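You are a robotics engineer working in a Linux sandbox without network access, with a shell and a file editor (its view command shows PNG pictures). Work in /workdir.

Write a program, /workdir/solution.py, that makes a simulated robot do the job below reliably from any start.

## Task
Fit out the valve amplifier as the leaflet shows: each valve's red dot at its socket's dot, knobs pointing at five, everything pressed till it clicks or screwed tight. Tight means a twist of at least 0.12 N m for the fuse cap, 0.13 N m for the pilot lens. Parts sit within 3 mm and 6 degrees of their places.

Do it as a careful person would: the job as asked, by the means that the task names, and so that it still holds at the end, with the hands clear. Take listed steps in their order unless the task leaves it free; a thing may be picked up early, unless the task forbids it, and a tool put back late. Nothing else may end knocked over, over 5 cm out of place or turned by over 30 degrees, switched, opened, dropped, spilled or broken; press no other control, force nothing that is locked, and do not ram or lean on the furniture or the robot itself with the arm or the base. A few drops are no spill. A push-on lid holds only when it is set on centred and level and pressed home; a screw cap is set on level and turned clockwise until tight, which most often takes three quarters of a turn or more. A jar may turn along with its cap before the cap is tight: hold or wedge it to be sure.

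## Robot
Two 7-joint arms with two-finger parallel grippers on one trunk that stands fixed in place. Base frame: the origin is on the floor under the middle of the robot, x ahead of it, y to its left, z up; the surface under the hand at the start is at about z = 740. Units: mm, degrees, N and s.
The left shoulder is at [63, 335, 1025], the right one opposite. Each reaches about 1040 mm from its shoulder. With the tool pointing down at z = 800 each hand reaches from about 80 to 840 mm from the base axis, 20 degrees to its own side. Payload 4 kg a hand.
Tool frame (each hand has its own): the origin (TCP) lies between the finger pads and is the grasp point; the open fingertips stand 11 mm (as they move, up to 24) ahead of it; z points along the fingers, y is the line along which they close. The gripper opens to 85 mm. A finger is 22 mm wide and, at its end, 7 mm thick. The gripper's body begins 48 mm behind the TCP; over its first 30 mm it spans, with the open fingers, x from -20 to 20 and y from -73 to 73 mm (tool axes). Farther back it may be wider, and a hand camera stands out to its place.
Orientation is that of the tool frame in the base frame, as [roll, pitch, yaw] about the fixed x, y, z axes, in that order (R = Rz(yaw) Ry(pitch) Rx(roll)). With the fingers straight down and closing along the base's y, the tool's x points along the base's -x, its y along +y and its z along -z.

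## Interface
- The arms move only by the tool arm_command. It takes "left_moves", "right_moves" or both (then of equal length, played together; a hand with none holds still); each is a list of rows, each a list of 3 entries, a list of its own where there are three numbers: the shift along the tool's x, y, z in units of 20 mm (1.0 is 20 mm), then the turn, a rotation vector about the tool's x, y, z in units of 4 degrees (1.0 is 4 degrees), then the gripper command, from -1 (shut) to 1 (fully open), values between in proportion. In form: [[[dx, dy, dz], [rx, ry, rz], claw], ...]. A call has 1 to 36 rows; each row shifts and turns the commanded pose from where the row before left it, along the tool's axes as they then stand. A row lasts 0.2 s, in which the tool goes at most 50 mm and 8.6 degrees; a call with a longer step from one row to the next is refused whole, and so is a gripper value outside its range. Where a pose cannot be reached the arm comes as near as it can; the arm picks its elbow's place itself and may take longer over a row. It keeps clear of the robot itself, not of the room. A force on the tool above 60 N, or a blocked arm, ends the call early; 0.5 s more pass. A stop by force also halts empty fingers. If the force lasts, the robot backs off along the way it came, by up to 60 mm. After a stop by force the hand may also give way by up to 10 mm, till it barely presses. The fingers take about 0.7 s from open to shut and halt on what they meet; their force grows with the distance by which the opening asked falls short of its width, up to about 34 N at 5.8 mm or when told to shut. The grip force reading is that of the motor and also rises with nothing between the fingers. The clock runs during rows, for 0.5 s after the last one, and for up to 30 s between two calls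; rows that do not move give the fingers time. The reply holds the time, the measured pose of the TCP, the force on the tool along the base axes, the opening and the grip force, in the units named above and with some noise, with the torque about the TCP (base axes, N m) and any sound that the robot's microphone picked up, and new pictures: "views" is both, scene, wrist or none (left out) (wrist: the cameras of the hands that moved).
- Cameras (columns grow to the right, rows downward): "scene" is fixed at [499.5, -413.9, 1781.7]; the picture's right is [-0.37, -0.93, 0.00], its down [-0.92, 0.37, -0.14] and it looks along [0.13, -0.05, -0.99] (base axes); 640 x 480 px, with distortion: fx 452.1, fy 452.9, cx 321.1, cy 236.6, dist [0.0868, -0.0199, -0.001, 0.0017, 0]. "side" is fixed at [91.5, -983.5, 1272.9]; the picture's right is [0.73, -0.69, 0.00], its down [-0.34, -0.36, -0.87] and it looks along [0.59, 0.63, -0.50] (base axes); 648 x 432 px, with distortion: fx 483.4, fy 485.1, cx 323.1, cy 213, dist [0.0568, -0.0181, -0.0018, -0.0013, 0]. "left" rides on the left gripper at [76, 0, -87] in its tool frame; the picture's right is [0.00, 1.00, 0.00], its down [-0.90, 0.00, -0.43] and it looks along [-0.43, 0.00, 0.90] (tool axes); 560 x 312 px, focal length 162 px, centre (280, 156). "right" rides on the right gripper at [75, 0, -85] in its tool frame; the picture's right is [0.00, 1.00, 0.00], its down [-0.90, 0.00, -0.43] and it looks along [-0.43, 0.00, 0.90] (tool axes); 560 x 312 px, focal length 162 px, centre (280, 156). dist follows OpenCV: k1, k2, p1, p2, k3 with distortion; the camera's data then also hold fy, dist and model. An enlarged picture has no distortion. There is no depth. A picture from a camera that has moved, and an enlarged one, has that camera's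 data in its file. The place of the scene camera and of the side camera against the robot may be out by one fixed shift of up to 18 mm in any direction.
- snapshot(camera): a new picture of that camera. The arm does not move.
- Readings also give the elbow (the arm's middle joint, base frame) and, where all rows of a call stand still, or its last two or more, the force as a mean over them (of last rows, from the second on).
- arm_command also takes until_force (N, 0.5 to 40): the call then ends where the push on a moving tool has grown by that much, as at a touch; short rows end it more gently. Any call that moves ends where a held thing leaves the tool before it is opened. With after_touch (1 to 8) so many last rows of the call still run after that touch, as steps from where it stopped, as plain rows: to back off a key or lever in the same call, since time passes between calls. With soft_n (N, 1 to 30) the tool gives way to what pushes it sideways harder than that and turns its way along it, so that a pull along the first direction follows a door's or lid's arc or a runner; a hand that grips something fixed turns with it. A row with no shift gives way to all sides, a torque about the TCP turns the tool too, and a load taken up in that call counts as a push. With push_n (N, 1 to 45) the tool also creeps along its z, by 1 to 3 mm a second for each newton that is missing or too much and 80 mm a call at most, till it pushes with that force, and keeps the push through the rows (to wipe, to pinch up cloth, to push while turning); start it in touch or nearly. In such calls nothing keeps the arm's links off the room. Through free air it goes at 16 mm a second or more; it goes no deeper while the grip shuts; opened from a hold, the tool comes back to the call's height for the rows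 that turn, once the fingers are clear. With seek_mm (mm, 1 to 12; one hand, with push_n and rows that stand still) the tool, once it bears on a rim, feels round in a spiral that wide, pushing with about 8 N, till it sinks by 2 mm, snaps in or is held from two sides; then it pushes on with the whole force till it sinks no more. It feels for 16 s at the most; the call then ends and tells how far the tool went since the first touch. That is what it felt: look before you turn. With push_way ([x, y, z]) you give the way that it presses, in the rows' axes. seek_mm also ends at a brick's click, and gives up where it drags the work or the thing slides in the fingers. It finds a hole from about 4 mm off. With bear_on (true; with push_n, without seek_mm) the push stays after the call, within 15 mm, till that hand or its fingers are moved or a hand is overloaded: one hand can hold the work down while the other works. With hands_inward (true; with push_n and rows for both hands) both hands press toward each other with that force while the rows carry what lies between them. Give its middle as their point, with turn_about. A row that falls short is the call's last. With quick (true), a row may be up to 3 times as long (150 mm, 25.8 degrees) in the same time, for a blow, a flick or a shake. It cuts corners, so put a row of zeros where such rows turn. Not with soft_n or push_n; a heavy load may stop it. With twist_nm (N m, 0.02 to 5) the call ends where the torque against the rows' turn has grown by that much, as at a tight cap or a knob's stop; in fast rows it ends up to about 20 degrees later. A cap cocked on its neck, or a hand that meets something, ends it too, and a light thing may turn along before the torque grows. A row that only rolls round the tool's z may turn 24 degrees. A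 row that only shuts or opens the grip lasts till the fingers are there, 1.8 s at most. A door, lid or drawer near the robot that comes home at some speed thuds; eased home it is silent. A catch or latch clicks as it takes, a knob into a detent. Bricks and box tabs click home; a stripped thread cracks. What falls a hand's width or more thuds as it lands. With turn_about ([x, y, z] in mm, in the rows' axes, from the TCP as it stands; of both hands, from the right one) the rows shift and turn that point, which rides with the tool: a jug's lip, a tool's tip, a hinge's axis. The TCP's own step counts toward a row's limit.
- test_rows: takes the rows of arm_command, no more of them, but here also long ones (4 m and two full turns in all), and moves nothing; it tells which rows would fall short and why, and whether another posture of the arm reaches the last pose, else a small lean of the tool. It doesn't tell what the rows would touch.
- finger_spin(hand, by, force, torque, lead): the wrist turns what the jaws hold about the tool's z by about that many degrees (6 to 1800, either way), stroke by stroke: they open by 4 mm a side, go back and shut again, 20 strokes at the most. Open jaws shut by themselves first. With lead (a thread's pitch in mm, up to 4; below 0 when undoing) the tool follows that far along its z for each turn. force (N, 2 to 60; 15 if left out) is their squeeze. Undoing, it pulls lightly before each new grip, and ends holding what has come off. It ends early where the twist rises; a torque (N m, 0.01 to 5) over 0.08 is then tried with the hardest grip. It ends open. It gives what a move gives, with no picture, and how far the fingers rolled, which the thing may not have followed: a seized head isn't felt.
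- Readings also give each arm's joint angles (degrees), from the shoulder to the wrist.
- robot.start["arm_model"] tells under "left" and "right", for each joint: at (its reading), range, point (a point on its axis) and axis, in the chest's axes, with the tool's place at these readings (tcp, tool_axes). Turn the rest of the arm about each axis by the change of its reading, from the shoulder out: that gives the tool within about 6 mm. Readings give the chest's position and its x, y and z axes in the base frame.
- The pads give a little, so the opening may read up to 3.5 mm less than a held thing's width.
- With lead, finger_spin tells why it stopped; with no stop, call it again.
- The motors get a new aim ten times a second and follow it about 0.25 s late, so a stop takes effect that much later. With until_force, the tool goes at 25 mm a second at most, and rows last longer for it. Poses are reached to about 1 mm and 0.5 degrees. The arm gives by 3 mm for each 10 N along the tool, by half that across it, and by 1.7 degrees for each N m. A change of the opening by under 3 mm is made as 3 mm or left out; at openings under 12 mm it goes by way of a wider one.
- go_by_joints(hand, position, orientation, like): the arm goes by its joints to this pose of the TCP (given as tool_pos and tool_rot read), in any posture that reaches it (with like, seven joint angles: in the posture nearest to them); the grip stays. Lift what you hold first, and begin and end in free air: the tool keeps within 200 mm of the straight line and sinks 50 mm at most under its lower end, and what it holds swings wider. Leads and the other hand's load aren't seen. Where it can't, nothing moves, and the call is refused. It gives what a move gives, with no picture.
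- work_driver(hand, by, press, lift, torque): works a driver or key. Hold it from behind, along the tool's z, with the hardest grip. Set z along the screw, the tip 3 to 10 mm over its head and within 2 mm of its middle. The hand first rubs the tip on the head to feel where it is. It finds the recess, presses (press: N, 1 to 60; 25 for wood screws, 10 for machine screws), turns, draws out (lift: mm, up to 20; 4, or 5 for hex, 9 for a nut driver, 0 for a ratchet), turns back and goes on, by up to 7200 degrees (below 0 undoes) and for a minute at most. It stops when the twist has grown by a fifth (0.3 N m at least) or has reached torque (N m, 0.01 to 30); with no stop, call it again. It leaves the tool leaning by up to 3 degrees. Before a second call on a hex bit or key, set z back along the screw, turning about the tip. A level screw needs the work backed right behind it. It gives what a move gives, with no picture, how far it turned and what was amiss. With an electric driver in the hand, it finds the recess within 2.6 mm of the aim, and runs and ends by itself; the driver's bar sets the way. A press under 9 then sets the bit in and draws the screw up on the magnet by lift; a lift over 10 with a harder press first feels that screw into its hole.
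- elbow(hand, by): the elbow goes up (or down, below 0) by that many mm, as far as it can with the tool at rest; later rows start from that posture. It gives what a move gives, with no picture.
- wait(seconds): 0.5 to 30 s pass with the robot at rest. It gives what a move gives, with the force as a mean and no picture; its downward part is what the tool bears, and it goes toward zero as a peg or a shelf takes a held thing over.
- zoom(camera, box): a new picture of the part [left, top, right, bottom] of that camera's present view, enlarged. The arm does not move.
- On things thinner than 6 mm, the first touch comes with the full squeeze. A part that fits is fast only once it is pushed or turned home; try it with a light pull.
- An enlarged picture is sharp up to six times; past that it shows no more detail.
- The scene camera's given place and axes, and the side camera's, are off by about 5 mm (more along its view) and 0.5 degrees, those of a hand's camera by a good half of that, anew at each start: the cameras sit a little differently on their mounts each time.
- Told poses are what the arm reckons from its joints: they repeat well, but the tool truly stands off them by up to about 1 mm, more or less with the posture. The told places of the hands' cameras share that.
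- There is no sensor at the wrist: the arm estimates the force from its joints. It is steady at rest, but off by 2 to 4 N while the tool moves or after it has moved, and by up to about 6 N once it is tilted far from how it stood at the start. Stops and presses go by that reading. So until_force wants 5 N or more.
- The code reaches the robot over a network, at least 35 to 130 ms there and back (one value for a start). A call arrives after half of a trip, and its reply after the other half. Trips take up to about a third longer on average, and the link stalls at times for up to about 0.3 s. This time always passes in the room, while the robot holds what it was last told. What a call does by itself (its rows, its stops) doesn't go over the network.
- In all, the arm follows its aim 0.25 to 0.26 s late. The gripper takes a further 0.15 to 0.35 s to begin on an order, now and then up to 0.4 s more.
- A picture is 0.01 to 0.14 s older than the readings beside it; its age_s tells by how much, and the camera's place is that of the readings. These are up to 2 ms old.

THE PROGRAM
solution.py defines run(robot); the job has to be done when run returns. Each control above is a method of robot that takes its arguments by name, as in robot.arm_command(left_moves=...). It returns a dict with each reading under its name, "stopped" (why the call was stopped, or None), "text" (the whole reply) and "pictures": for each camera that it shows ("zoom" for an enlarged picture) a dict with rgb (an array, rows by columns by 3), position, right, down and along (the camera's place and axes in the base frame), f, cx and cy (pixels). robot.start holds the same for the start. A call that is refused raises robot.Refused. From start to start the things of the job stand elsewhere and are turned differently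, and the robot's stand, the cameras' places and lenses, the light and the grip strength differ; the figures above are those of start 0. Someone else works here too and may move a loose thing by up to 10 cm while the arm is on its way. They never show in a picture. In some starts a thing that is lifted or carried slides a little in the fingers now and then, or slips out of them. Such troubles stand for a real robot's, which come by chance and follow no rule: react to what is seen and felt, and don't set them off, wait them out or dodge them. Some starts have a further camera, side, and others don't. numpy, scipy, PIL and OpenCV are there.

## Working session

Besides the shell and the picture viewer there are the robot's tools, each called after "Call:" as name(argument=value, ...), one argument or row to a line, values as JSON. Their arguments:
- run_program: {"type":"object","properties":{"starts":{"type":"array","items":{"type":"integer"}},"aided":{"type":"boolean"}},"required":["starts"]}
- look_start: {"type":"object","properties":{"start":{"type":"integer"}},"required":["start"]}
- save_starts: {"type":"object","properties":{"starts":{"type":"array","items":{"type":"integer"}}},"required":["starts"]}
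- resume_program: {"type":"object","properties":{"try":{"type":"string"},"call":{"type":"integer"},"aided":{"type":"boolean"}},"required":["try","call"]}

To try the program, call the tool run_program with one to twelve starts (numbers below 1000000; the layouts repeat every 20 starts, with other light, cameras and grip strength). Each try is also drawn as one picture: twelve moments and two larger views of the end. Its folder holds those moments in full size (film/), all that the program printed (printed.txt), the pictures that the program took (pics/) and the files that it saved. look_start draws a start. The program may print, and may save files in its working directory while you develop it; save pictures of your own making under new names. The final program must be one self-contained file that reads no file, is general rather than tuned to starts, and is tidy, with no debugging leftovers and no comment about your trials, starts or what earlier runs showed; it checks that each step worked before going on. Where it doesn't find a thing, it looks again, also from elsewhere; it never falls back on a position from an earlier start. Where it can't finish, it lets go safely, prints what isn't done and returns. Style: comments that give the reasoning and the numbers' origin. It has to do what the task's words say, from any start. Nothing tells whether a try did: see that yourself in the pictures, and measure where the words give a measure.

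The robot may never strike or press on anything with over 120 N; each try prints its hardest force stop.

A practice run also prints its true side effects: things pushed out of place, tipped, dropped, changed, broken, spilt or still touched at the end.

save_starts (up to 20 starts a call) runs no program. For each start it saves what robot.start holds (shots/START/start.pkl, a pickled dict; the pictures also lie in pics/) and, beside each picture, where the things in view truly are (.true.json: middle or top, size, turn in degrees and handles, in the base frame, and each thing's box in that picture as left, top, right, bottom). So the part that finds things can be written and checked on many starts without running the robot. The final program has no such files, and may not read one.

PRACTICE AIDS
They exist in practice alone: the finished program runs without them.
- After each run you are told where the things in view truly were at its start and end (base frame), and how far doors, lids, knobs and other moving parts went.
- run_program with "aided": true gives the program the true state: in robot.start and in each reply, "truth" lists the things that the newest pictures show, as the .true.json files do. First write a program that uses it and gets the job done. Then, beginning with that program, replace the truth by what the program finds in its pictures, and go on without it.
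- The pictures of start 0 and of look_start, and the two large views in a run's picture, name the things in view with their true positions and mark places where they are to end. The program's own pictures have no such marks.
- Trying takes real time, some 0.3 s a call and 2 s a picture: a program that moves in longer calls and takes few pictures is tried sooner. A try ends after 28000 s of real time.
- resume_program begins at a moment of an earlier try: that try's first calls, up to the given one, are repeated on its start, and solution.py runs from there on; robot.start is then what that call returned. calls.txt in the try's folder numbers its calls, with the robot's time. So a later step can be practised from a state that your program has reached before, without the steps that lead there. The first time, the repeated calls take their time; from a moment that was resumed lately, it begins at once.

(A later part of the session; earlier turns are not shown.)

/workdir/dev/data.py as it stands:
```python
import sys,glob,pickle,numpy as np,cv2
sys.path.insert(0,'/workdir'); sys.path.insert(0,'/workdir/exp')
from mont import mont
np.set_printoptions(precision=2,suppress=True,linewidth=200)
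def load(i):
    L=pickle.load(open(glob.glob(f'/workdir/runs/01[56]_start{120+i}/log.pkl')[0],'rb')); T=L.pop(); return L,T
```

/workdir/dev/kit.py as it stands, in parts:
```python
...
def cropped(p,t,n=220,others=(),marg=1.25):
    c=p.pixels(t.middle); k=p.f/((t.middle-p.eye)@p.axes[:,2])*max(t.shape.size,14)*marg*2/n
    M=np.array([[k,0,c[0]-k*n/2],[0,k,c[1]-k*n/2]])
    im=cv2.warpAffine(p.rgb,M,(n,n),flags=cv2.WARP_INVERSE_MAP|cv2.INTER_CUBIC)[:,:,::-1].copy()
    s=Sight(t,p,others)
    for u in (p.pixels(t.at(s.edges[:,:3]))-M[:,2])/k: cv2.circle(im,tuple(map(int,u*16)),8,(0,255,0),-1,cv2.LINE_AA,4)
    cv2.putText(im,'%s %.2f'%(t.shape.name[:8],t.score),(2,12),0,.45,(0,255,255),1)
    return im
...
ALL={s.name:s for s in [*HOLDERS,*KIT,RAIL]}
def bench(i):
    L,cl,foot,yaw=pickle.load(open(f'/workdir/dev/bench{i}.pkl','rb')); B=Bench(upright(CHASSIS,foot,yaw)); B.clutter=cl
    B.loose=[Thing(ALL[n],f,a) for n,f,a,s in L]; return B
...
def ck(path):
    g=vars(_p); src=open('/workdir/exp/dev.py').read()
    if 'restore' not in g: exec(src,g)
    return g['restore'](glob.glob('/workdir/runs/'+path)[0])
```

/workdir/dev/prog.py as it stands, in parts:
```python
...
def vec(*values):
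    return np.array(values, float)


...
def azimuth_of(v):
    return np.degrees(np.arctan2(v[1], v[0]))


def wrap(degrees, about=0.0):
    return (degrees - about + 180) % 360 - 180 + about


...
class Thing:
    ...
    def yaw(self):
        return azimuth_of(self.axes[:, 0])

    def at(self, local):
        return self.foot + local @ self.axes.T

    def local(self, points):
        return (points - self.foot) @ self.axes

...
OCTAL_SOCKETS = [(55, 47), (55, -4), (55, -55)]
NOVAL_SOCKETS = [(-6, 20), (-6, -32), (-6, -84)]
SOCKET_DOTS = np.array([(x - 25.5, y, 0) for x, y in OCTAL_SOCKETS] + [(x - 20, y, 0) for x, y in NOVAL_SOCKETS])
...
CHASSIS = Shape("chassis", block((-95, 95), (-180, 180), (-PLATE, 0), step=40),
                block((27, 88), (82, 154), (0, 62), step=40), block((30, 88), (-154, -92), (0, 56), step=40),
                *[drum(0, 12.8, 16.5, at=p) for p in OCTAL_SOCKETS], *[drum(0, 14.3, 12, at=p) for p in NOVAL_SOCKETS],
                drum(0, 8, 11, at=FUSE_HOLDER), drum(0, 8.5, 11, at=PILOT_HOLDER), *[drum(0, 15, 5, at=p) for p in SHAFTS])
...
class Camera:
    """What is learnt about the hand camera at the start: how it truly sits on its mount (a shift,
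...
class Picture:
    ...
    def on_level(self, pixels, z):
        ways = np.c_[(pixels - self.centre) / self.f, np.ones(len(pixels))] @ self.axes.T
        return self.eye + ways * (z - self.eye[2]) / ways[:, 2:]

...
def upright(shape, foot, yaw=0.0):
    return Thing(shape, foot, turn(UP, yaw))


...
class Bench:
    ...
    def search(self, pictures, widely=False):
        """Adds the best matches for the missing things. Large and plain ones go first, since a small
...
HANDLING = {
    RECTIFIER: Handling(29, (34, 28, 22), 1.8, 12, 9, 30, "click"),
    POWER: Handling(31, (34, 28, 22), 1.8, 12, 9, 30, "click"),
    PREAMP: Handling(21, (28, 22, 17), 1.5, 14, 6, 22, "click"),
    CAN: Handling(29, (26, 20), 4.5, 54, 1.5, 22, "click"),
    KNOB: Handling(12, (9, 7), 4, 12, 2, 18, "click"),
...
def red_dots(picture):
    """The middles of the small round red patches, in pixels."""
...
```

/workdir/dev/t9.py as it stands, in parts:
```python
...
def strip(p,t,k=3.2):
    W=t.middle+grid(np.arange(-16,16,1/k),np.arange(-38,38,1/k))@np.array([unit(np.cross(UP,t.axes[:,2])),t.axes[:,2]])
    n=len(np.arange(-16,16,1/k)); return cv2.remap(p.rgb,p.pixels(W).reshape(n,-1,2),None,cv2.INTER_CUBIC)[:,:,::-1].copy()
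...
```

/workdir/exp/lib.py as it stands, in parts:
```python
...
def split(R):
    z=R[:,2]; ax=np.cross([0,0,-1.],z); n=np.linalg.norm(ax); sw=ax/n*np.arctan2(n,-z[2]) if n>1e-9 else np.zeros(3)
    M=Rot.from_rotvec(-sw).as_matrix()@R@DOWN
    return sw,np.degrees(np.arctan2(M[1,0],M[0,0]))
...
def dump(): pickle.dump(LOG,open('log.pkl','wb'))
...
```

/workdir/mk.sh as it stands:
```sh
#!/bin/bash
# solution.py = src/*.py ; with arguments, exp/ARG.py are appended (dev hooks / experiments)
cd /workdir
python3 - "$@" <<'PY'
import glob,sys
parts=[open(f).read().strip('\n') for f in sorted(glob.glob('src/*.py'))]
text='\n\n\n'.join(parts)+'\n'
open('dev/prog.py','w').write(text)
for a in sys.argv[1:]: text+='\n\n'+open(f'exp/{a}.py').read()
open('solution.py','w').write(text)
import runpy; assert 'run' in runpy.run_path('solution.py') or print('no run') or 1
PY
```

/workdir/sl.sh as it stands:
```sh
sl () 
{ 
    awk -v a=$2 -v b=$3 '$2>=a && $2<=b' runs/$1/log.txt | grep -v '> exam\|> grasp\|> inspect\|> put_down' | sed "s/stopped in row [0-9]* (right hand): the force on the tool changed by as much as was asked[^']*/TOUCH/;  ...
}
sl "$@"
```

```bash
cd /workdir && sed -n 165,200p runs/039_start164/calls.txt | cut -c1-150; ls runs/039_start164/pics | sed -n 100,130p | tr '\n' ' '; ./sl.sh 039_start164 172 192; cat runs/039_start164/pics/$(ls runs/039_start164/pics | grep zoom.json | sed -n 60p)
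```

```text
165 386.0 s arm_command
166 388.2 s arm_command
167 392.3 s arm_command
168 392.4 s snapshot
169 394.3 s arm_command
170 396.5 s arm_command
171 399.1 s arm_command
172 400.7 s arm_command
173 402.7 s arm_command
174 404.3 s arm_command
175 406.4 s arm_command
176 406.6 s zoom
177 409.5 s arm_command
178 410.7 s arm_command
179 410.8 s zoom
180 412.4 s arm_command
181 415.6 s arm_command
182 416.7 s arm_command
183 419.5 s arm_command
184 420.9 s arm_command
185 422.2 s arm_command
186 423.4 s arm_command
187 425.0 s arm_command
188 427.2 s arm_command
189 427.2 s zoom
190 430.1 s arm_command
191 431.3 s arm_command
192 431.4 s zoom
193 433.6 s arm_command
194 437.6 s arm_command
195 438.7 s arm_command
196 438.8 s zoom
197 444.3 s arm_command
198 444.4 s zoom
199 450.7 s arm_command
200 450.7 s zoom
132_zoom.png 135_zoom.json 135_zoom.png 137_zoom.json 137_zoom.png 139_zoom.json 139_zoom.png 144_zoom.json 144_zoom.png 148_zoom.json 148_zoom.png 151_zoom.json 151_zoom.png 161_right.json 161_right.png 167_zoom.json 167_zoom.png 170_zoom.json 170_zoom.png 174_zoom.json 174_zoom.png 179_right.json 179_right.png 188_zoom.json 188_zoom.png 191_zoom.json 191_zoom.png 195_zoom.json 195_zoom.png 200_right.json 200_right.png 179 < inspect power [795.2 -544.8 845.2] yaw-176.0 [T [-0.2 -0.2 -0.2] y-90.0 t0]
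183 {until_force: 8} [792. -542.8 884.1] F [-0.5 -0.8 2.] w 51.2 []
185 MOVED power [795.0, -545.0, 845.0] -90.0 0 -> [795.0, -546.0, 845.0] -94.0 1
192 < inspect power [794.5 -545.9 845.2] yaw-179.9 [T [0.5 -0.1 -0.2] y-94.0 t1]
192 < install True
192 > fit_part power [794.6 -494.4 845.2] yaw180.0
192 > restage power [382.2 -274.8 756.9] L38 s1.11 [T [0.8 0.8 -0.9] y-48.0 t92] ([-13.8 0. 62.2], A[0. 62. 0.], 33.00, 53.00)
{"position": [654.2, -546.2, 1044.9], "right": [0.4997, -0.8662, -0.0011], "down": [-0.8545, -0.4928, -0.1643], "along": [0.1417, 0.083, -0.9865], "f": 556.3, "cx": 103.0, "cy": 379.2, "age_s": 0.068}
```

```bash
cd /workdir && ./mk.sh dev job && cat > dev/t31.py <<'EOF'
from kit import *
import re
def zooms(run):
    calls=[int(l.split()[0]) for l in open(f'/workdir/runs/{run}/calls.txt') if l.strip().endswith('zoom')]
    fs=sorted(glob.glob(f'/workdir/runs/{run}/pics/*_zoom.json'),key=lambda f:int(os.path.basename(f).split('_')[0]))
    assert len(calls)==len(fs),(len(calls),len(fs))
    return dict(zip(calls,fs))
def raw(f):
    d=json.load(open(f)); d['rgb']=cv2.imread(f[:-4]+'png')[:,:,::-1].copy(); return d
if __name__=='__main__':
  D=[]
  for run in sorted(os.path.basename(r) for r in glob.glob('/workdir/runs/03[89]_start*')):
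    try: Z=zooms(run)
    except AssertionError as e: print(run,e); continue
    cks=sorted(glob.glob(f'/workdir/runs/{run}/ck_*.pkl'),key=lambda f:int(f.split('_')[-1][:-4]))
    if not cks: continue
    J=ck(cks[0].split('runs/')[1]); cam=J.arm.camera; ch=J.bench.chassis
    for l in open(f'/workdir/runs/{run}/log.txt'):
        m=re.match(r'\s*\d+\s+(\d+) < inspect (\w+) valve \[([^\]]*)\] yaw(\S+) .*\[T +\[([^\]]*)\] y(\S+) t(\d+)',l)
        if m:
            c=int(m[1]); z=[k for k in Z if k<=c][-2:]; mid=vec(*map(float,m[3].split())); T=mid+vec(*map(float,m[5].split()))
            D.append(dict(run=run,call=c,name=m[2]+' valve',files=[Z[k] for k in z],err=cam.error,neu=cam.neutral,foot=ch.foot,yaw=ch.yaw,T=T,Ty=float(m[6]),Tt=int(m[7]),old=float(m[4])))
    del J
  pickle.dump(D,open('/workdir/dev/insp.pkl','wb')); print(len(D))
EOF
cd dev && python3 t31.py && cat > t32.py <<'EOF'
from t31 import *
D=pickle.load(open('insp.pkl','rb'))
def load1(d):
    cam=Camera(); cam.error=d['err']; cam.neutral=d['neu']; P=[Picture(raw(f),cam) for f in d['files']]
    ch=upright(CHASSIS,d['foot'],d['yaw']); sh=ALL[d['name']]
    pl=min(OCTAL_SOCKETS+NOVAL_SOCKETS,key=lambda p:np.linalg.norm(ch.at(vec(*p,0))[:2]-d['T'][:2]))
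    home=upright(sh,ch.at(vec(*pl,HANDLING[sh].home)),ch.yaw+180)
    return P,ch,home
if __name__=='__main__':
  ims=[]
  for i in map(int,sys.argv[1:]):
    d=D[i]; P,ch,home=load1(d)
    ims.append(np.hstack([cropped(p,home,380,marg=1.0) for p in P]))
  while len(ims)%2: ims.append(0*ims[0])
  if ims: cv2.imwrite('/workdir/v/a.png',np.vstack([np.hstack(ims[i:i+2]) for i in range(0,len(ims),2)]))
  else:
    for i,d in enumerate(D): print(i,d['run'],d['call'],d['name'],d['T'],d['Ty'],d['Tt'],'err %.1f'%wrap(d['old']-d['Ty']+90))
EOF
python3 t32.py
```

```text
43
0 038_start165 146 rectifier valve [ 795. -443.  838.] -91.0 0 err 0.6
1 038_start165 163 power valve [ 795. -545.  845.] -88.0 0 err 0.4
2 038_start165 205 power valve [ 795. -494.  845.] -91.0 0 err 0.8
3 038_start165 222 preamp valve [ 735. -470.  823.] -90.0 1 err -0.2
4 038_start165 240 preamp valve [ 734. -522.  823.] -90.0 0 err -0.5
5 038_start165 252 preamp valve [ 736. -522.  823.] -90.0 3 err 2.4
6 038_start165 284 preamp valve [ 734. -574.  823.] -90.0 0 err 0.2
7 039_start164 160 rectifier valve [ 795. -443.  838.] -89.0 0 err 0.3
8 039_start164 179 power valve [ 795. -545.  845.] -90.0 0 err 4.0
9 039_start164 192 power valve [ 795. -546.  845.] -94.0 1 err 4.1
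10 039_start164 238 power valve [ 795. -494.  845.] -93.0 1 err -0.7
11 039_start164 251 power valve [ 795. -494.  845.] -90.0 1 err 0.4
12 039_start164 296 preamp valve [ 734. -470.  823.] -90.0 0 err -0.3
13 039_start164 358 preamp valve [ 734. -522.  823.] -90.0 0 err -3.1
14 039_start164 371 preamp valve [ 735. -522.  823.] -87.0 2 err 0.7
15 039_start164 384 preamp valve [ 735. -522.  823.] -91.0 2 err -0.4
16 039_start164 461 preamp valve [ 734. -574.  823.] -90.0 0 err -0.1
17 039_start167 130 rectifier valve [ 795. -443.  838.] -90.0 0 err 0.5
18 039_start167 177 power valve [ 795. -545.  845.] -90.0 0 err -0.6
19 039_start167 213 power valve [ 795. -494.  845.] -89.0 0 err -0.6
20 039_start167 232 preamp valve [ 735. -470.  823.] -90.0 1 err -1.5
21 039_start167 245 preamp valve [ 736. -470.  823.] -89.0 3 err 1.9
22 039_start167 258 preamp valve [ 735. -470.  823.] -92.0 2 err -0.3
23 039_start167 294 preamp valve [ 734. -522.  823.] -90.0 0 err 0.1
24 039_start167 355 preamp valve [ 734. -574.  823.] -89.0 0 err -0.5
25 039_start168 165 rectifier valve [ 795. -443.  838.] -90.0 0 err -0.1
26 039_start168 209 power valve [ 795. -545.  845.] -91.0 1 err -2.6
27 039_start168 222 power valve [ 795. -544.  845.] -88.0 1 err -7.0
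28 039_start168 235 power valve [ 795. -545.  845.] -83.0 0 err 6.9
29 039_start168 248 power valve [ 796. -545.  845.] -96.0 1 err -1.2
30 039_start168 388 power valve [ 795. -494.  845.] -90.0 0 err -3.8
31 039_start168 401 power valve [ 795. -493.  845.] -86.0 1 err -0.2
32 039_start168 414 power valve [ 795. -494.  845.] -90.0 1 err 0.3
33 039_start168 433 preamp valve [ 734. -470.  823.] -90.0 0 err 0.4
34 039_start168 494 preamp valve [ 734. -522.  823.] -90.0 1 err 0.8
35 039_start168 584 preamp valve [ 734. -574.  823.] -90.0 0 err -0.2
36 039_start169 168 rectifier valve [ 795. -443.  838.] -90.0 0 err 0.3
37 039_start169 187 power valve [ 795. -545.  845.] -90.0 0 err 2.7
38 039_start169 224 power valve [ 795. -494.  845.] -90.0 0 err 0.4
39 039_start169 268 preamp valve [ 734. -470.  823.] -90.0 0 err 0.3
40 039_start169 281 preamp valve [ 735. -471.  823.] -90.0 3 err 2.5
41 039_start169 368 preamp valve [ 734. -522.  823.] -90.0 0 err 0.3
42 039_start169 404 preamp valve [ 734. -574.  823.] -90.0 0 err 0.3
```

```bash
cd /workdir/dev && python3 t32.py 8 26 30 37 13 20
```

```text
(no output)
```

View /workdir/v/a.png

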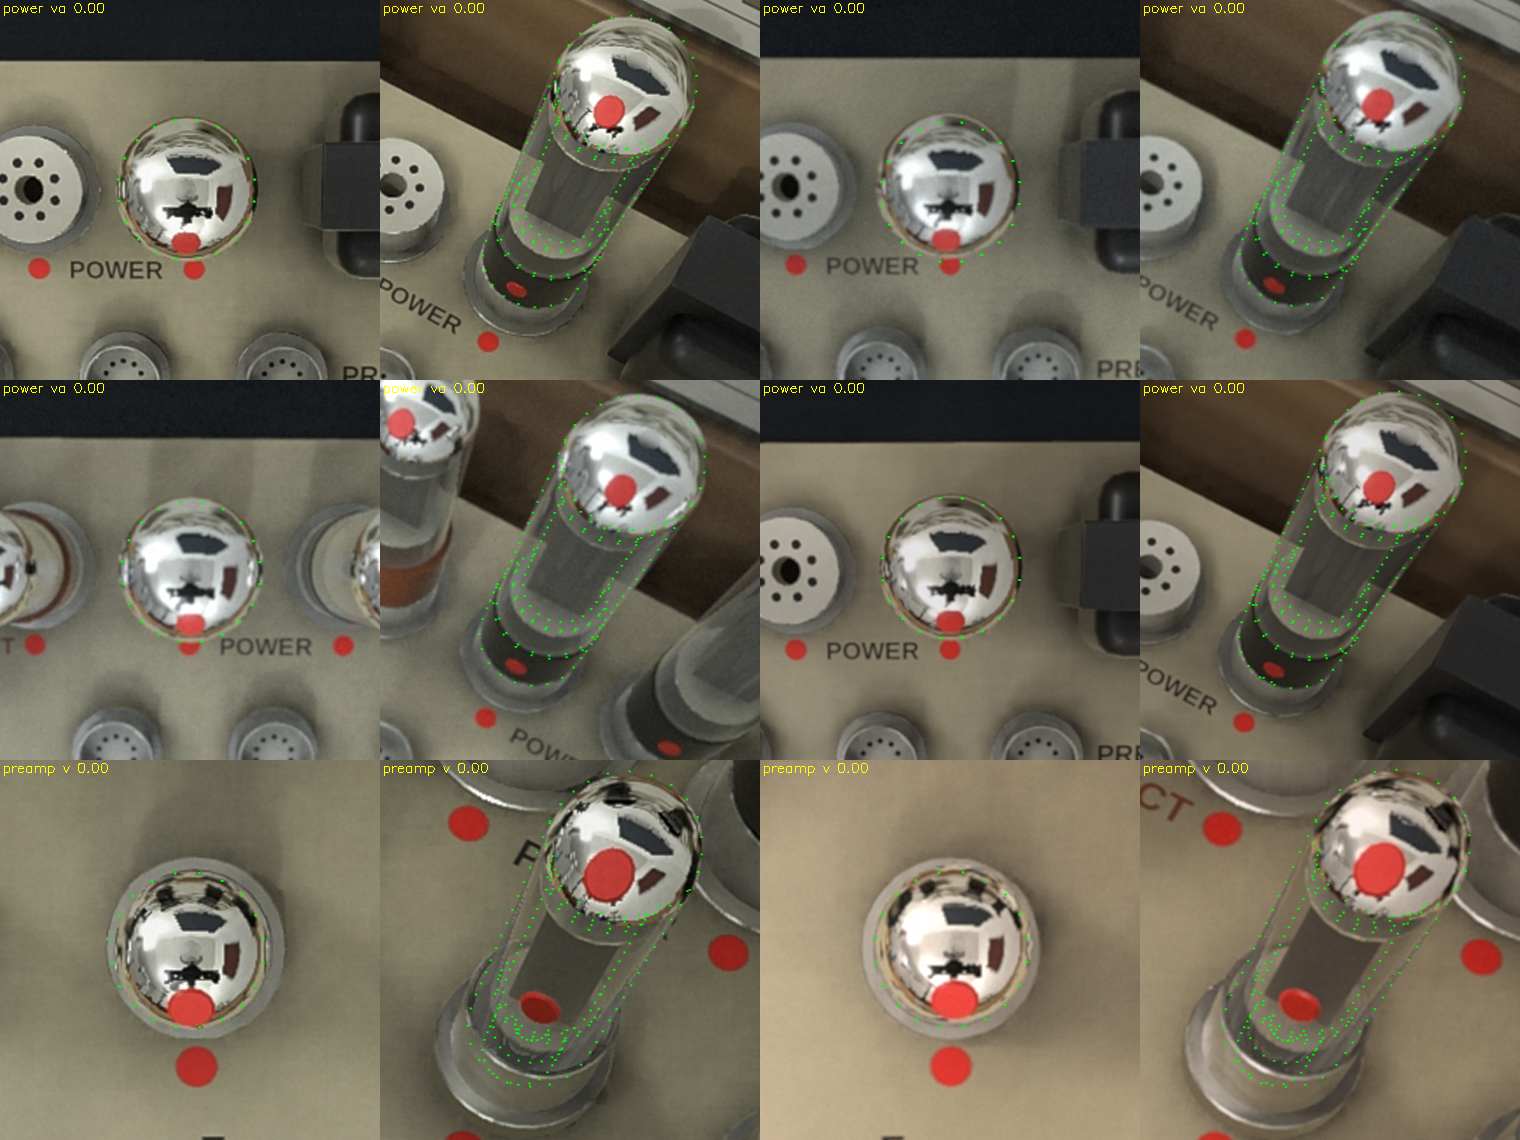

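```bash
cd /workdir/dev && cat > t33.py <<'EOF'
from t32 import *
R=[]
for i,d in enumerate(D):
    P,ch,home=load1(d); sh=home.shape; p=P[1]
    glass=np.linalg.norm(sh.solids[-1].corners[0,:2])
    sock=min(ch.at(SOCKET_DOTS),key=lambda q:np.linalg.norm(q-home.foot))
    pts=np.array([sock,home.at(vec(sh.dot[0],0,sh.dot[1])),home.at(vec(0.66*glass,0,sh.length-0.13*glass))])
    px=red_dots(p); off=[]
    for q in pts:
        o=(p.on_level(px,q[2])-q)@home.axes; off.append(o[np.linalg.norm(o,axis=1).argmin()])
    off=np.array(off); a=off[1:,1]-off[0,1]
    h0=5
    y,l=np.degrees(np.linalg.solve([[sh.dot[0],sh.dot[1]-h0],[0.66*glass,sh.length-h0]],a))
    y1=np.degrees(a[0]/sh.dot[0])
    e=d['Ty']+90
    print(i,d['name'][:5],'T',e,d['Tt'],'two %.1f (err %.1f) lean %.1f | one err %.1f | old err %.1f'%(y,y-e,l,y1-e,wrap(d['old']-d['Ty']+90)),off[:,0],off[:,1],'az %.0f'%azimuth_of(home.local(p.eye)))
EOF
python3 t33.py
```

```text
0 recti T -1.0 0 two -1.3 (err -0.3) lean -0.0 | one err -0.3 | old err 0.6 [0.61 1.49 2.42] [-0.06 -0.44 -0.28] az 0
1 power T 2.0 0 two 1.8 (err -0.2) lean -0.0 | one err -0.3 | old err 0.4 [0.57 1.4  2.63] [-0.34  0.16 -0.09] az 1
2 power T -1.0 0 two -0.4 (err 0.6) lean -0.0 | one err 0.6 | old err 0.8 [0.41 1.34 2.58] [-0.04 -0.17 -0.14] az 1
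3 pream T 0.0 1 two -0.2 (err -0.2) lean 0.3 | one err 0.6 | old err -0.2 [0.63 1.45 1.09] [-0.1   0.    0.16] az 1
4 pream T 0.0 0 two -0.3 (err -0.3) lean 0.0 | one err -0.2 | old err -0.5 [0.05 1.33 1.22] [-0.22 -0.26 -0.23] az 0
5 pream T 0.0 3 two -0.0 (err -0.0) lean 0.7 | one err 1.7 | old err 2.4 [ 0.19 -0.47 -1.78] [-0.16  0.15  0.48] az 1
6 pream T 0.0 0 two -0.2 (err -0.2) lean 0.0 | one err -0.1 | old err 0.2 [-0.05  1.37  1.34] [-0.06 -0.09 -0.06] az 1
7 recti T 1.0 0 two 0.3 (err -0.7) lean 0.2 | one err -0.5 | old err 0.3 [-0.2   0.66  1.69] [0.07 0.21 0.37] az 2
8 power T 0.0 0 two -0.3 (err -0.3) lean 0.1 | one err -0.2 | old err 4.0 [0.06 0.94 2.47] [-0.01 -0.06  0.08] az 2
9 power T -4.0 1 two -4.4 (err -0.4) lean 0.9 | one err 0.5 | old err 4.1 [0.11 1.02 3.21] [ 0.3  -0.7   0.99] az 2
10 power T -3.0 1 two -3.1 (err -0.1) lean 0.4 | one err 0.3 | old err -0.7 [-0.21  0.38  1.28] [-0.04 -0.81  0.09] az 2
11 power T 0.0 1 two 0.4 (err 0.4) lean 0.2 | one err 0.5 | old err 0.4 [0.   1.11 3.37] [0.33 0.48 0.65] az 2
12 pream T 0.0 0 two 0.7 (err 0.7) lean -0.1 | one err 0.6 | old err -0.3 [-0.06  1.24  1.24] [0.22 0.33 0.25] az 2
13 pream T 0.0 0 two -0.1 (err -0.1) lean 0.1 | one err 0.1 | old err -3.1 [-0.17  1.22  1.33] [0.23 0.24 0.29] az 2
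14 pream T 3.0 2 two 2.6 (err -0.4) lean 0.5 | one err 0.9 | old err 0.7 [-0.11 -0.18 -1.19] [0.34 1.04 1.12] az 2
15 pream T -1.0 2 two -1.0 (err -0.0) lean 0.8 | one err 1.7 | old err -0.4 [-0.08 -0.04 -0.94] [0.24 0.38 0.79] az 2
16 pream T 0.0 0 two -0.2 (err -0.2) lean -0.0 | one err -0.3 | old err -0.1 [-0.14  1.15  1.14] [0.06 0.01 0.01] az 2
17 recti T 0.0 0 two -0.5 (err -0.5) lean 0.1 | one err -0.3 | old err 0.5 [-0.11  0.77  1.95] [-0.16 -0.26 -0.06] az -0
18 power T 0.0 0 two -0.0 (err -0.0) lean 0.1 | one err 0.1 | old err -0.6 [0.32 1.3  2.85] [0.06 0.08 0.24] az -1
19 power T 1.0 0 two 0.7 (err -0.3) lean 0.2 | one err -0.1 | old err -0.6 [0.02 0.85 1.89] [-0.09  0.17  0.41] az -0
20 pream T 0.0 1 two -0.9 (err -0.9) lean 0.5 | one err 0.2 | old err -1.5 [0.1  1.03 0.73] [-0.14 -0.1   0.16] az -1
21 pream T 1.0 3 two 0.5 (err -0.5) lean 1.0 | one err 1.7 | old err 1.9 [-0.12 -0.82 -2.15] [-0.16  0.34  0.75] az -1
22 pream T -2.0 2 two -2.5 (err -0.5) lean 0.9 | one err 1.6 | old err -0.3 [-0.14  0.19 -0.52] [ 0.03 -0.05  0.51] az -1
23 pream T 0.0 0 two -0.3 (err -0.3) lean 0.1 | one err 0.1 | old err 0.1 [-0.1   1.25  1.25] [0.04 0.05 0.12] az -1
24 pream T 1.0 0 two 0.5 (err -0.5) lean 0.3 | one err 0.2 | old err -0.5 [0.21 1.35 1.23] [0.   0.22 0.34] az -1
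25 recti T 0.0 0 two -0.9 (err -0.9) lean 0.2 | one err -0.7 | old err -0.1 [-0.26  0.63  1.61] [ 0.19 -0.01  0.36] az -0
26 power T -1.0 1 two -1.7 (err -0.7) lean -0.3 | one err -1.0 | old err -2.6 [-0.44  0.17  0.89] [ 0.24 -0.33 -0.57] az -1
27 power T 2.0 1 two 1.4 (err -0.6) lean -0.5 | one err -1.1 | old err -7.0 [-0.43  0.5   2.32] [ 0.31  0.58 -0.22] az -1
28 power T 7.0 0 two 6.3 (err -0.7) lean 0.6 | one err -0.1 | old err 6.9 [-0.59  0.35  2.21] [0.2  2.18 2.3 ] az -1
29 power T -6.0 1 two -6.7 (err -0.7) lean 0.3 | one err -0.4 | old err -1.2 [-0.5  -0.2   0.16] [ 0.18 -1.67 -0.54] az -1
30 power T 0.0 0 two 0.1 (err 0.1) lean 0.2 | one err 0.2 | old err -3.8 [-0.72  0.2   1.8 ] [0.23 0.29 0.49] az -1
31 power T 4.0 1 two 3.9 (err -0.1) lean -0.4 | one err -0.6 | old err -0.2 [-0.58  0.45  2.74] [0.21 1.2  0.2 ] az -1
32 power T 0.0 1 two -0.3 (err -0.3) lean -0.2 | one err -0.5 | old err 0.3 [-0.91 -0.06  1.7 ] [ 0.18  0.04 -0.25] az -1
33 pream T 0.0 0 two 0.1 (err 0.1) lean -0.1 | one err -0.1 | old err 0.4 [-0.8   0.44  0.4 ] [0.71 0.7  0.65] az -1
34 pream T 0.0 1 two 0.3 (err 0.3) lean 0.1 | one err 0.6 | old err 0.8 [-0.85  0.08 -0.18] [0.3  0.41 0.46] az -1
35 pream T 0.0 0 two -0.8 (err -0.8) lean 0.2 | one err -0.4 | old err -0.2 [-0.62  0.55  0.47] [0.28 0.2  0.32] az -1
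36 recti T 0.0 0 two -0.4 (err -0.4) lean 0.1 | one err -0.3 | old err 0.3 [-0.08  0.79  1.91] [-0.17 -0.26 -0.15] az -1
37 power T 0.0 0 two -0.5 (err -0.5) lean 0.0 | one err -0.5 | old err 2.7 [-0.2   0.84  2.43] [ 0.1  -0.04  0.06] az -1
38 power T 0.0 0 two 0.4 (err 0.4) lean 0.1 | one err 0.5 | old err 0.4 [-0.11  0.85  2.48] [-0.01  0.13  0.18] az -0
39 pream T 0.0 0 two -0.1 (err -0.1) lean 0.2 | one err 0.3 | old err 0.3 [-0.13  1.13  1.06] [0.25 0.31 0.41] az -0
40 pream T 0.0 3 two -0.0 (err -0.0) lean 1.5 | one err 3.5 | old err 2.5 [ 0.01 -0.72 -2.01] [-0.07  0.58  1.28] az -0
41 pream T 0.0 0 two -0.2 (err -0.2) lean 0.2 | one err 0.3 | old err 0.3 [-0.17  1.03  0.87] [-0.03  0.03  0.15] az -0
42 pream T 0.0 0 two -0.2 (err -0.2) lean -0.2 | one err -0.6 | old err 0.3 [-0.29  1.14  1.16] [0.29 0.19 0.12] az -0
```

```bash
cd /workdir && for r in runs/03[789]_start*; do echo == $r; grep -c INHAND $r/log.txt; python3 - $r <<'EOF'
import sys,re
for l in open(sys.argv[1]+'/log.txt'):
    if 'INHAND' in l:
        m=re.search(r'array\(\[([^\]]*)\]\), (\S+), (\d+)\)',l)
        if m:
            v=[float(x) for x in m[1].split(',')]
            if abs(v[2])>2 or abs(v[1])>3 or abs(v[0])>3.5: print(l[:170].rstrip())
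        elif 'lens' not in l and 'cap' not in l: print(l[:170].rstrip())
    if 'left the tool' in l: print(l[:220].rstrip())
EOF
done; ./sl.sh 039_start164 742 770
```

```text
== runs/037_start163
0
== runs/037_start165
0
== runs/038_start163
0
== runs/038_start165
0
== runs/039_start164
26
 801 696       arm_co {} [ 586.4 -557.5  825.8] F [0.3 0.8 0.3] w 0.0 ['stopped in row 11 (right hand): the held thing left the tool; the commanded pose is now the measured one']
 801 696 ! install stopped in row 11 (right hand): the held thing left the tool; the commanded pose is now the measured one
 801 696 > recover stopped in row 11 (right hand): the held thing left the tool; the commanded pose is now the measured one
== runs/039_start167
27
== runs/039_start168
35
 175 138 INHAND rectifier valve A [75.1 70.1  0. ] w 32.3 [(array([0.4, 4. , 0.1]), -4.0, 3)] yaw 75
 299 289 INHAND power valve A [112.4 -20.1  -0. ] w 29.3 [(array([  1.2,   2.2, -22.3]), -90.0, 10)] yaw 180
 303 293 INHAND power valve A [ 97.5 -19.7  -0. ] w 29.3 [(array([  1.7,   3. , -22.1]), -105.0, 12)] yaw 165
 438 442 INHAND preamp valve A [-14.1  -0.1  -1. ] w 56.0 [(array([ 0.1, -0. ,  4.2]), -14.0, 90)] yaw -110
 962 887 INHAND knob A [-0.4 -0.1  0. ] w 12.0 [(array([ 4.1, -0.3,  0.7]), -90.0, 4)] yaw -0
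1002 932 INHAND guard rail A [-0.2 25.8 -1.9] w 8.0 [(array([ 1. , -2. , -4.3]), -90.0, 2)] yaw 180
== runs/039_start169
29
742 < inspect knob [674.5 -525.6 808.1] yaw-0.7 [T [2.5 0.6 -0.1] y-90.0 t0]
742 < install True
742 > fit_part knob [674.6 -590.3 808.1] yaw-0.0
742 > install knob [558.6 -531.9 750.6] yaw-70.5 s1.08 [T [1.4 -0.1 -0.6] y20.0 t180] ([-3. 0. 38.6], A[-180. -8. 0.], 12, 32.00) knob [674.6 -590.3 808.1] yaw-0.0
747 {until_force: 8} [557.4 -529. 778.5] F [0.3 0.1 0.5] w 32.0 []
748 MOVED pointer knob [560.0, -532.0, 750.0] 20.0 180 -> [559.0, -533.0, 751.0] 20.0 179
749 ! grasp the fingers did not shut to the width of the knob
749 ! install the fingers did not shut to the width of the knob
749 > recover the fingers did not shut to the width of the knob
750 > look_again knob [558.6 -531.9 750.6] yaw-70.5 s1.08 [T [0.4 -1.1 -0.6] y20.0 t180]
755 < examine knob [557.7 -532.1 750.6] yaw-70.9 s1.08 [T [1.3 -0.9 -0.6] y20.0 t180]
755 STOCK missing {}
755 > install knob [557.7 -532.1 750.6] yaw-70.9 s1.08 [T [1.3 -0.9 -0.6] y20.0 t180] ([-7.5 0. 37.5], A[0. 20. 0.], 12, 32.00) knob [674.6 -590.3 808.1] yaw-0.0
760 {until_force: 8} [555.2 -525.3 777.8] F [1.9 0.6 3.6] w 32.0 []
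762 ! grasp the fingers did not shut to the width of the knob
762 ! install the fingers did not shut to the width of the knob
762 > recover the fingers did not shut to the width of the knob
763 > look_again knob [557.7 -532.1 750.6] yaw-70.9 s1.08 [T [0.3 -0.9 -0.6] y20.0 t180]
768 < examine knob [557.1 -532.2 750.6] yaw-70.2 s1.09 [T [0.9 -0.8 -0.6] y20.0 t180]
768 STOCK missing {}
768 > install knob [557.1 -532.2 750.6] yaw-70.2 s1.09 [T [0.9 -0.8 -0.6] y20.0 t180] ([0. 0. 38.8], A[0. 0. 0.], 12, 32.00) knob [674.6 -590.3 808.1] yaw-0.0
```

```bash
cd /workdir && ./sl.sh 039_start164 689 704; grep -n "slid\|Slid\|INHAND" runs/038_start165/log.txt | head -20; grep -v "8} \|exam\|inspect" runs/038_start165/log.txt | tail -30 | cut -c1-200; cat runs/039_start164/printed.txt | head
```

```text
689 < inspect knob [674.7 -460.7 808.1] yaw-0.0 [T [2.3 0.7 -0.1] y-90.0 t0]
689 < install True
689 > fit_part knob [674.6 -525.3 808.1] yaw-0.0
689 > install knob [533.6 -573.1 750.6] yaw157.5 s1.70 [T [-1.6 1.1 -0.6] y67.0 t0] ([-6. 0. 38.], A[-180. -16. 0.], 12, 32.00) knob [674.6 -525.3 808.1] yaw-0.0
694 {until_force: 8} [539.1 -576. 778.3] F [-0.5 0.6 2.1] w 32.0 []
696 {} [586.4 -557.5 825.8] F [0.3 0.8 0.3] w 0.0 [stopped in row 11 (right hand): the held thing left the tool; the commanded pose is now the measured one]
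696 ! install stopped in row 11 (right hand): the held thing left the tool; the commanded pose is now the measured one
696 > recover stopped in row 11 (right hand): the held thing left the tool; the commanded pose is now the measured one
697 > look_again knob [585.1 -551.4 798.1] yaw101.0
702 < examine knob [593.4 -602.6 750.6] yaw97.5 s0.88 [T [1.6 -3.4 -0.6] y19.0 t180]
702 STOCK missing {}
702 > install knob [593.4 -602.6 750.6] yaw97.5 s0.88 [T [1.6 -3.4 -0.6] y19.0 t180] ([0. 0. 38.8], A[0. 0. 0.], 12, 32.00) knob [674.6 -525.3 808.1] yaw-0.0
704 MOVED pointer knob [562.0, -520.0, 750.0] -91.0 0 -> [560.0, -532.0, 750.0] 20.0 180
323: 615 573 ! install the guard rail touches too early, so it has slid in the fingers
324: 615 573 > recover the guard rail touches too early, so it has slid in the fingers
 923 998 > look_again
 942 1023 STOCK missing {'guard rail': 1}
 953 1038       go_by_ {'hand': 'right', 'position': [489.15724458498414, -659.736106753009, 997.6824705808799], 'orientation': [180.0, -14.999999999999996, 0.0]} [ 489.3 -659.2  997.5] F [-0.9  0.2  
 973 1067 STOCK missing {'guard rail': 1}
 974 1067 > recover the fingers can't get at a guard rail
 974 1067 > look_again
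 993 1092 STOCK missing {'guard rail': 1}
1004 1107       go_by_ {'hand': 'right', 'position': [489.15724458498414, -659.736106753009, 997.6816167868649], 'orientation': [180.0, -14.999999999999996, 0.0]} [ 488.8 -659.9  997.4] F [ 0.9 -0.5  
1023 1136 STOCK missing {'guard rail': 1}
1023 1136 > recover the fingers can't get at a guard rail
1023 1136 > look_again
1043 1162 STOCK missing {'guard rail': 1}
1053 1177       go_by_ {'hand': 'right', 'position': [489.15724458498414, -659.736106753009, 997.6900779316361], 'orientation': [180.0, -14.999999999999996, 0.0]} [ 489.6 -659.5  997.5] F [-0.4  0.3  
1072 1206 STOCK missing {'guard rail': 1}
1073 1206 > recover the fingers can't get at a guard rail
1073 1206 > look_again
1093 1231 STOCK missing {'guard rail': 1}
1103 1246       go_by_ {'hand': 'right', 'position': [489.15724458498414, -659.736106753009, 997.6773415672994], 'orientation': [180.0, -14.999999999999996, 0.0]} [ 489.5 -659.5  998. ] F [-0.3 -1.2  
1121 1275 STOCK missing {'guard rail': 1}
1121 1275 > recover the fingers can't get at a guard rail
1121 1275 > look_again
1140 1300 STOCK missing {'guard rail': 1}
1152 1315       go_by_ {'hand': 'right', 'position': [489.15724458498414, -659.736106753009, 997.6686137190372], 'orientation': [180.0, -14.999999999999996, 0.0]} [ 489.2 -659.4  997.5] F [-0.7  0.3  
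1172 1344 STOCK missing {'guard rail': 1}
1172 1344 > recover the fingers can't get at a guard rail
1172 1344 > look_again
1194 1370 STOCK missing {'guard rail': 1}
1207 1385       go_by_ {'hand': 'right', 'position': [489.15724458498414, -659.736106753009, 997.6686137190372], 'orientation': [180.0, -14.999999999999996, 0.0]} [ 488.9 -659.5  997.8] F [1.  1.1 0.5
1228 1414 STOCK missing {'guard rail': 1}
1228 1414 ! fit_part the guard rail could not be fitted
Stopped: the knob could not be fitted. Not fitted: knob, guard rail, guard rail.
```

```bash
cd /workdir && ./sl.sh 039_start164 704 742; grep -n "knob" runs/039_start164/log.txt | head -20 | cut -c1-160
```

```text
704 MOVED pointer knob [562.0, -520.0, 750.0] -91.0 0 -> [560.0, -532.0, 750.0] 20.0 180
708 ! grasp the knob is no longer where it was
708 ! install the knob is no longer where it was
708 > recover the knob is no longer where it was
708 > look_again knob [593.4 -602.6 750.6] yaw97.5 s0.88
713 < examine knob [559.4 -531.5 750.6] yaw-70.5 s1.06 [T [0.6 -0.5 -0.6] y20.0 t180]
713 STOCK missing {}
713 > install knob [559.4 -531.5 750.6] yaw-70.5 s1.06 [T [0.6 -0.5 -0.6] y20.0 t180] ([0. 0. 38.8], A[0. 0. 0.], 12, 32.00) knob [674.6 -525.3 808.1] yaw-0.0
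718 {until_force: 8} [559.4 -531.5 778.5] F [-0.8 1.7 0.6] w 32.0 []
720 ! grasp the fingers did not shut to the width of the knob
720 ! install the fingers did not shut to the width of the knob
720 > recover the fingers did not shut to the width of the knob
721 > look_again knob [559.4 -531.5 750.6] yaw-70.5 s1.06 [T [0.6 -0.5 -0.6] y20.0 t180]
726 < examine knob [558.6 -531.9 750.6] yaw-70.5 s1.08 [T [1.4 -0.1 -0.6] y20.0 t180]
726 STOCK missing {}
726 > install knob [505.9 -681.7 750.6] yaw119.3 s1.67 [T [-0.9 1.7 -0.6] y29.0 t0] ([-6. 0. 38.], A[-180. -16. 0.], 12, 32.00) knob [674.6 -525.3 808.1] yaw-0.0
731 {until_force: 8} [509.3 -686.6 777.6] F [-0.4 1.8 1.7] w 32.0 []
734 INHAND knob A [-179.8 -16.2 0.2] w 12.0 [(([2.6, 0.3, -1.]), -90.0, 1)] yaw 0
735 {until_force: 8} [668.5 -525.3 850.9] F [1.9 1.7 2.6] w 12.0 []
736 MOVED pointer knob [677.0, -525.0, 823.0] -90.0 0 -> [677.0, -525.0, 809.0] -90.0 0
736 {until_force: 6.0} [668.7 -525.2 837.1] F [1. 1.9 2.1] w 12.0 [TOUCH]
737 {push_n: 18, soft_n: 2} [668.1 -525.3 835.9] F [-1.2 2.7 18.7] w 12.0 [heard: snap]
742 < inspect knob [674.5 -525.6 808.1] yaw-0.7 [T [2.5 0.6 -0.1] y-90.0 t0]
742 < install True
742 > fit_part knob [674.6 -590.3 808.1] yaw-0.0
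742 > install knob [558.6 -531.9 750.6] yaw-70.5 s1.08 [T [1.4 -0.1 -0.6] y20.0 t180] ([-3. 0. 38.6], A[-180. -8. 0.], 12, 32.00) knob [674.6 -590.3 808.1] yaw-0.0
7:  86  50 > examine knob [ 559.9 -520.5  750.6] yaw-1.8 s1.52 [T  [ 2.1  0.5 -0.6] y-91.0 t0]
8:  87  52 < examine knob [ 560.1 -520.6  750.6] yaw-1.1 s1.70 [T  [ 1.9  0.6 -0.6] y-91.0 t0]
9:  87  52 > examine knob [ 533.8 -573.2  750.6] yaw157.9 s1.41 [T  [-1.8  1.2 -0.6] y67.0 t0]
10:  89  54 < examine knob [ 533.6 -573.1  750.6] yaw157.5 s1.70 [T  [-1.6  1.1 -0.6] y67.0 t0]
11:  89  54 > examine knob [ 506.3 -682.   750.6] yaw119.3 s1.25 [T  [-1.3  2.  -0.6] y29.0 t0]
12:  90  56 < examine knob [ 505.9 -681.7  750.6] yaw119.3 s1.67 [T  [-0.9  1.7 -0.6] y29.0 t0]
344: 783 673 > fit_part knob [ 674.7 -460.3  808.1] yaw-0.0 s0.00
345: 783 673 > install knob [ 560.1 -520.6  750.6] yaw-1.1 s1.70 [T  [ 1.9  0.6 -0.6] y-91.0 t0] ([ 0.   0.  38.8], A[0. 0. 0.], 12, 32.00) knob [ 674.7 -460.3 
346: 783 673 > grasp knob [ 560.1 -520.6  750.6] yaw-1.1 s1.70 [T  [ 1.9  0.6 -0.6] y-91.0 t0] ([ 0.   0.  38.8], A[0. 0. 0.], 12, 32.00)
348: 788 681 INHAND knob A [-0.1  0.2  0.1] w 12.0 [(array([ 2.4,  0.5, -0.7]), -90.0, 0)] yaw -0
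350: 791 683 MOVED pointer knob [677.0, -460.0, 824.0] -90.0 0 -> [677.0, -460.0, 809.0] -90.0 0
353: 795 687 > inspect knob [ 674.7 -460.3  808.1] yaw-0.0 s0.00 [T  [ 2.3  0.3 -0.1] y-90.0 t0]
354: 796 689 < inspect knob [ 674.7 -460.7  808.1] yaw-0.0 s0.00 [T  [ 2.3  0.7 -0.1] y-90.0 t0]
356: 796 689 > fit_part knob [ 674.6 -525.3  808.1] yaw-0.0 s0.00
357: 797 689 > install knob [ 533.6 -573.1  750.6] yaw157.5 s1.70 [T  [-1.6  1.1 -0.6] y67.0 t0] ([-6.  0. 38.], A[-180.  -16.    0.], 12, 32.00) knob [ 674.6 -
358: 797 689 > grasp knob [ 533.6 -573.1  750.6] yaw157.5 s1.70 [T  [-1.6  1.1 -0.6] y67.0 t0] ([-6.  0. 38.], A[-180.  -16.    0.], 12, 32.00)
363: 802 697 > look_again knob [ 585.1 -551.4  798.1] yaw101.0 s0.00
364: 804 699 > examine knob [ 594.6 -605.3  750.6] yaw97.2 s1.26 [T  [ 0.4 -0.7 -0.6] y19.0 t180]
365: 806 702 < examine knob [ 593.4 -602.6  750.6] yaw97.5 s0.88 [T  [ 1.6 -3.4 -0.6] y19.0 t180]
367: 807 702 > install knob [ 593.4 -602.6  750.6] yaw97.5 s0.88 [T  [ 1.6 -3.4 -0.6] y19.0 t180] ([ 0.   0.  38.8], A[0. 0. 0.], 12, 32.00) knob [ 674.6 -525.3
```

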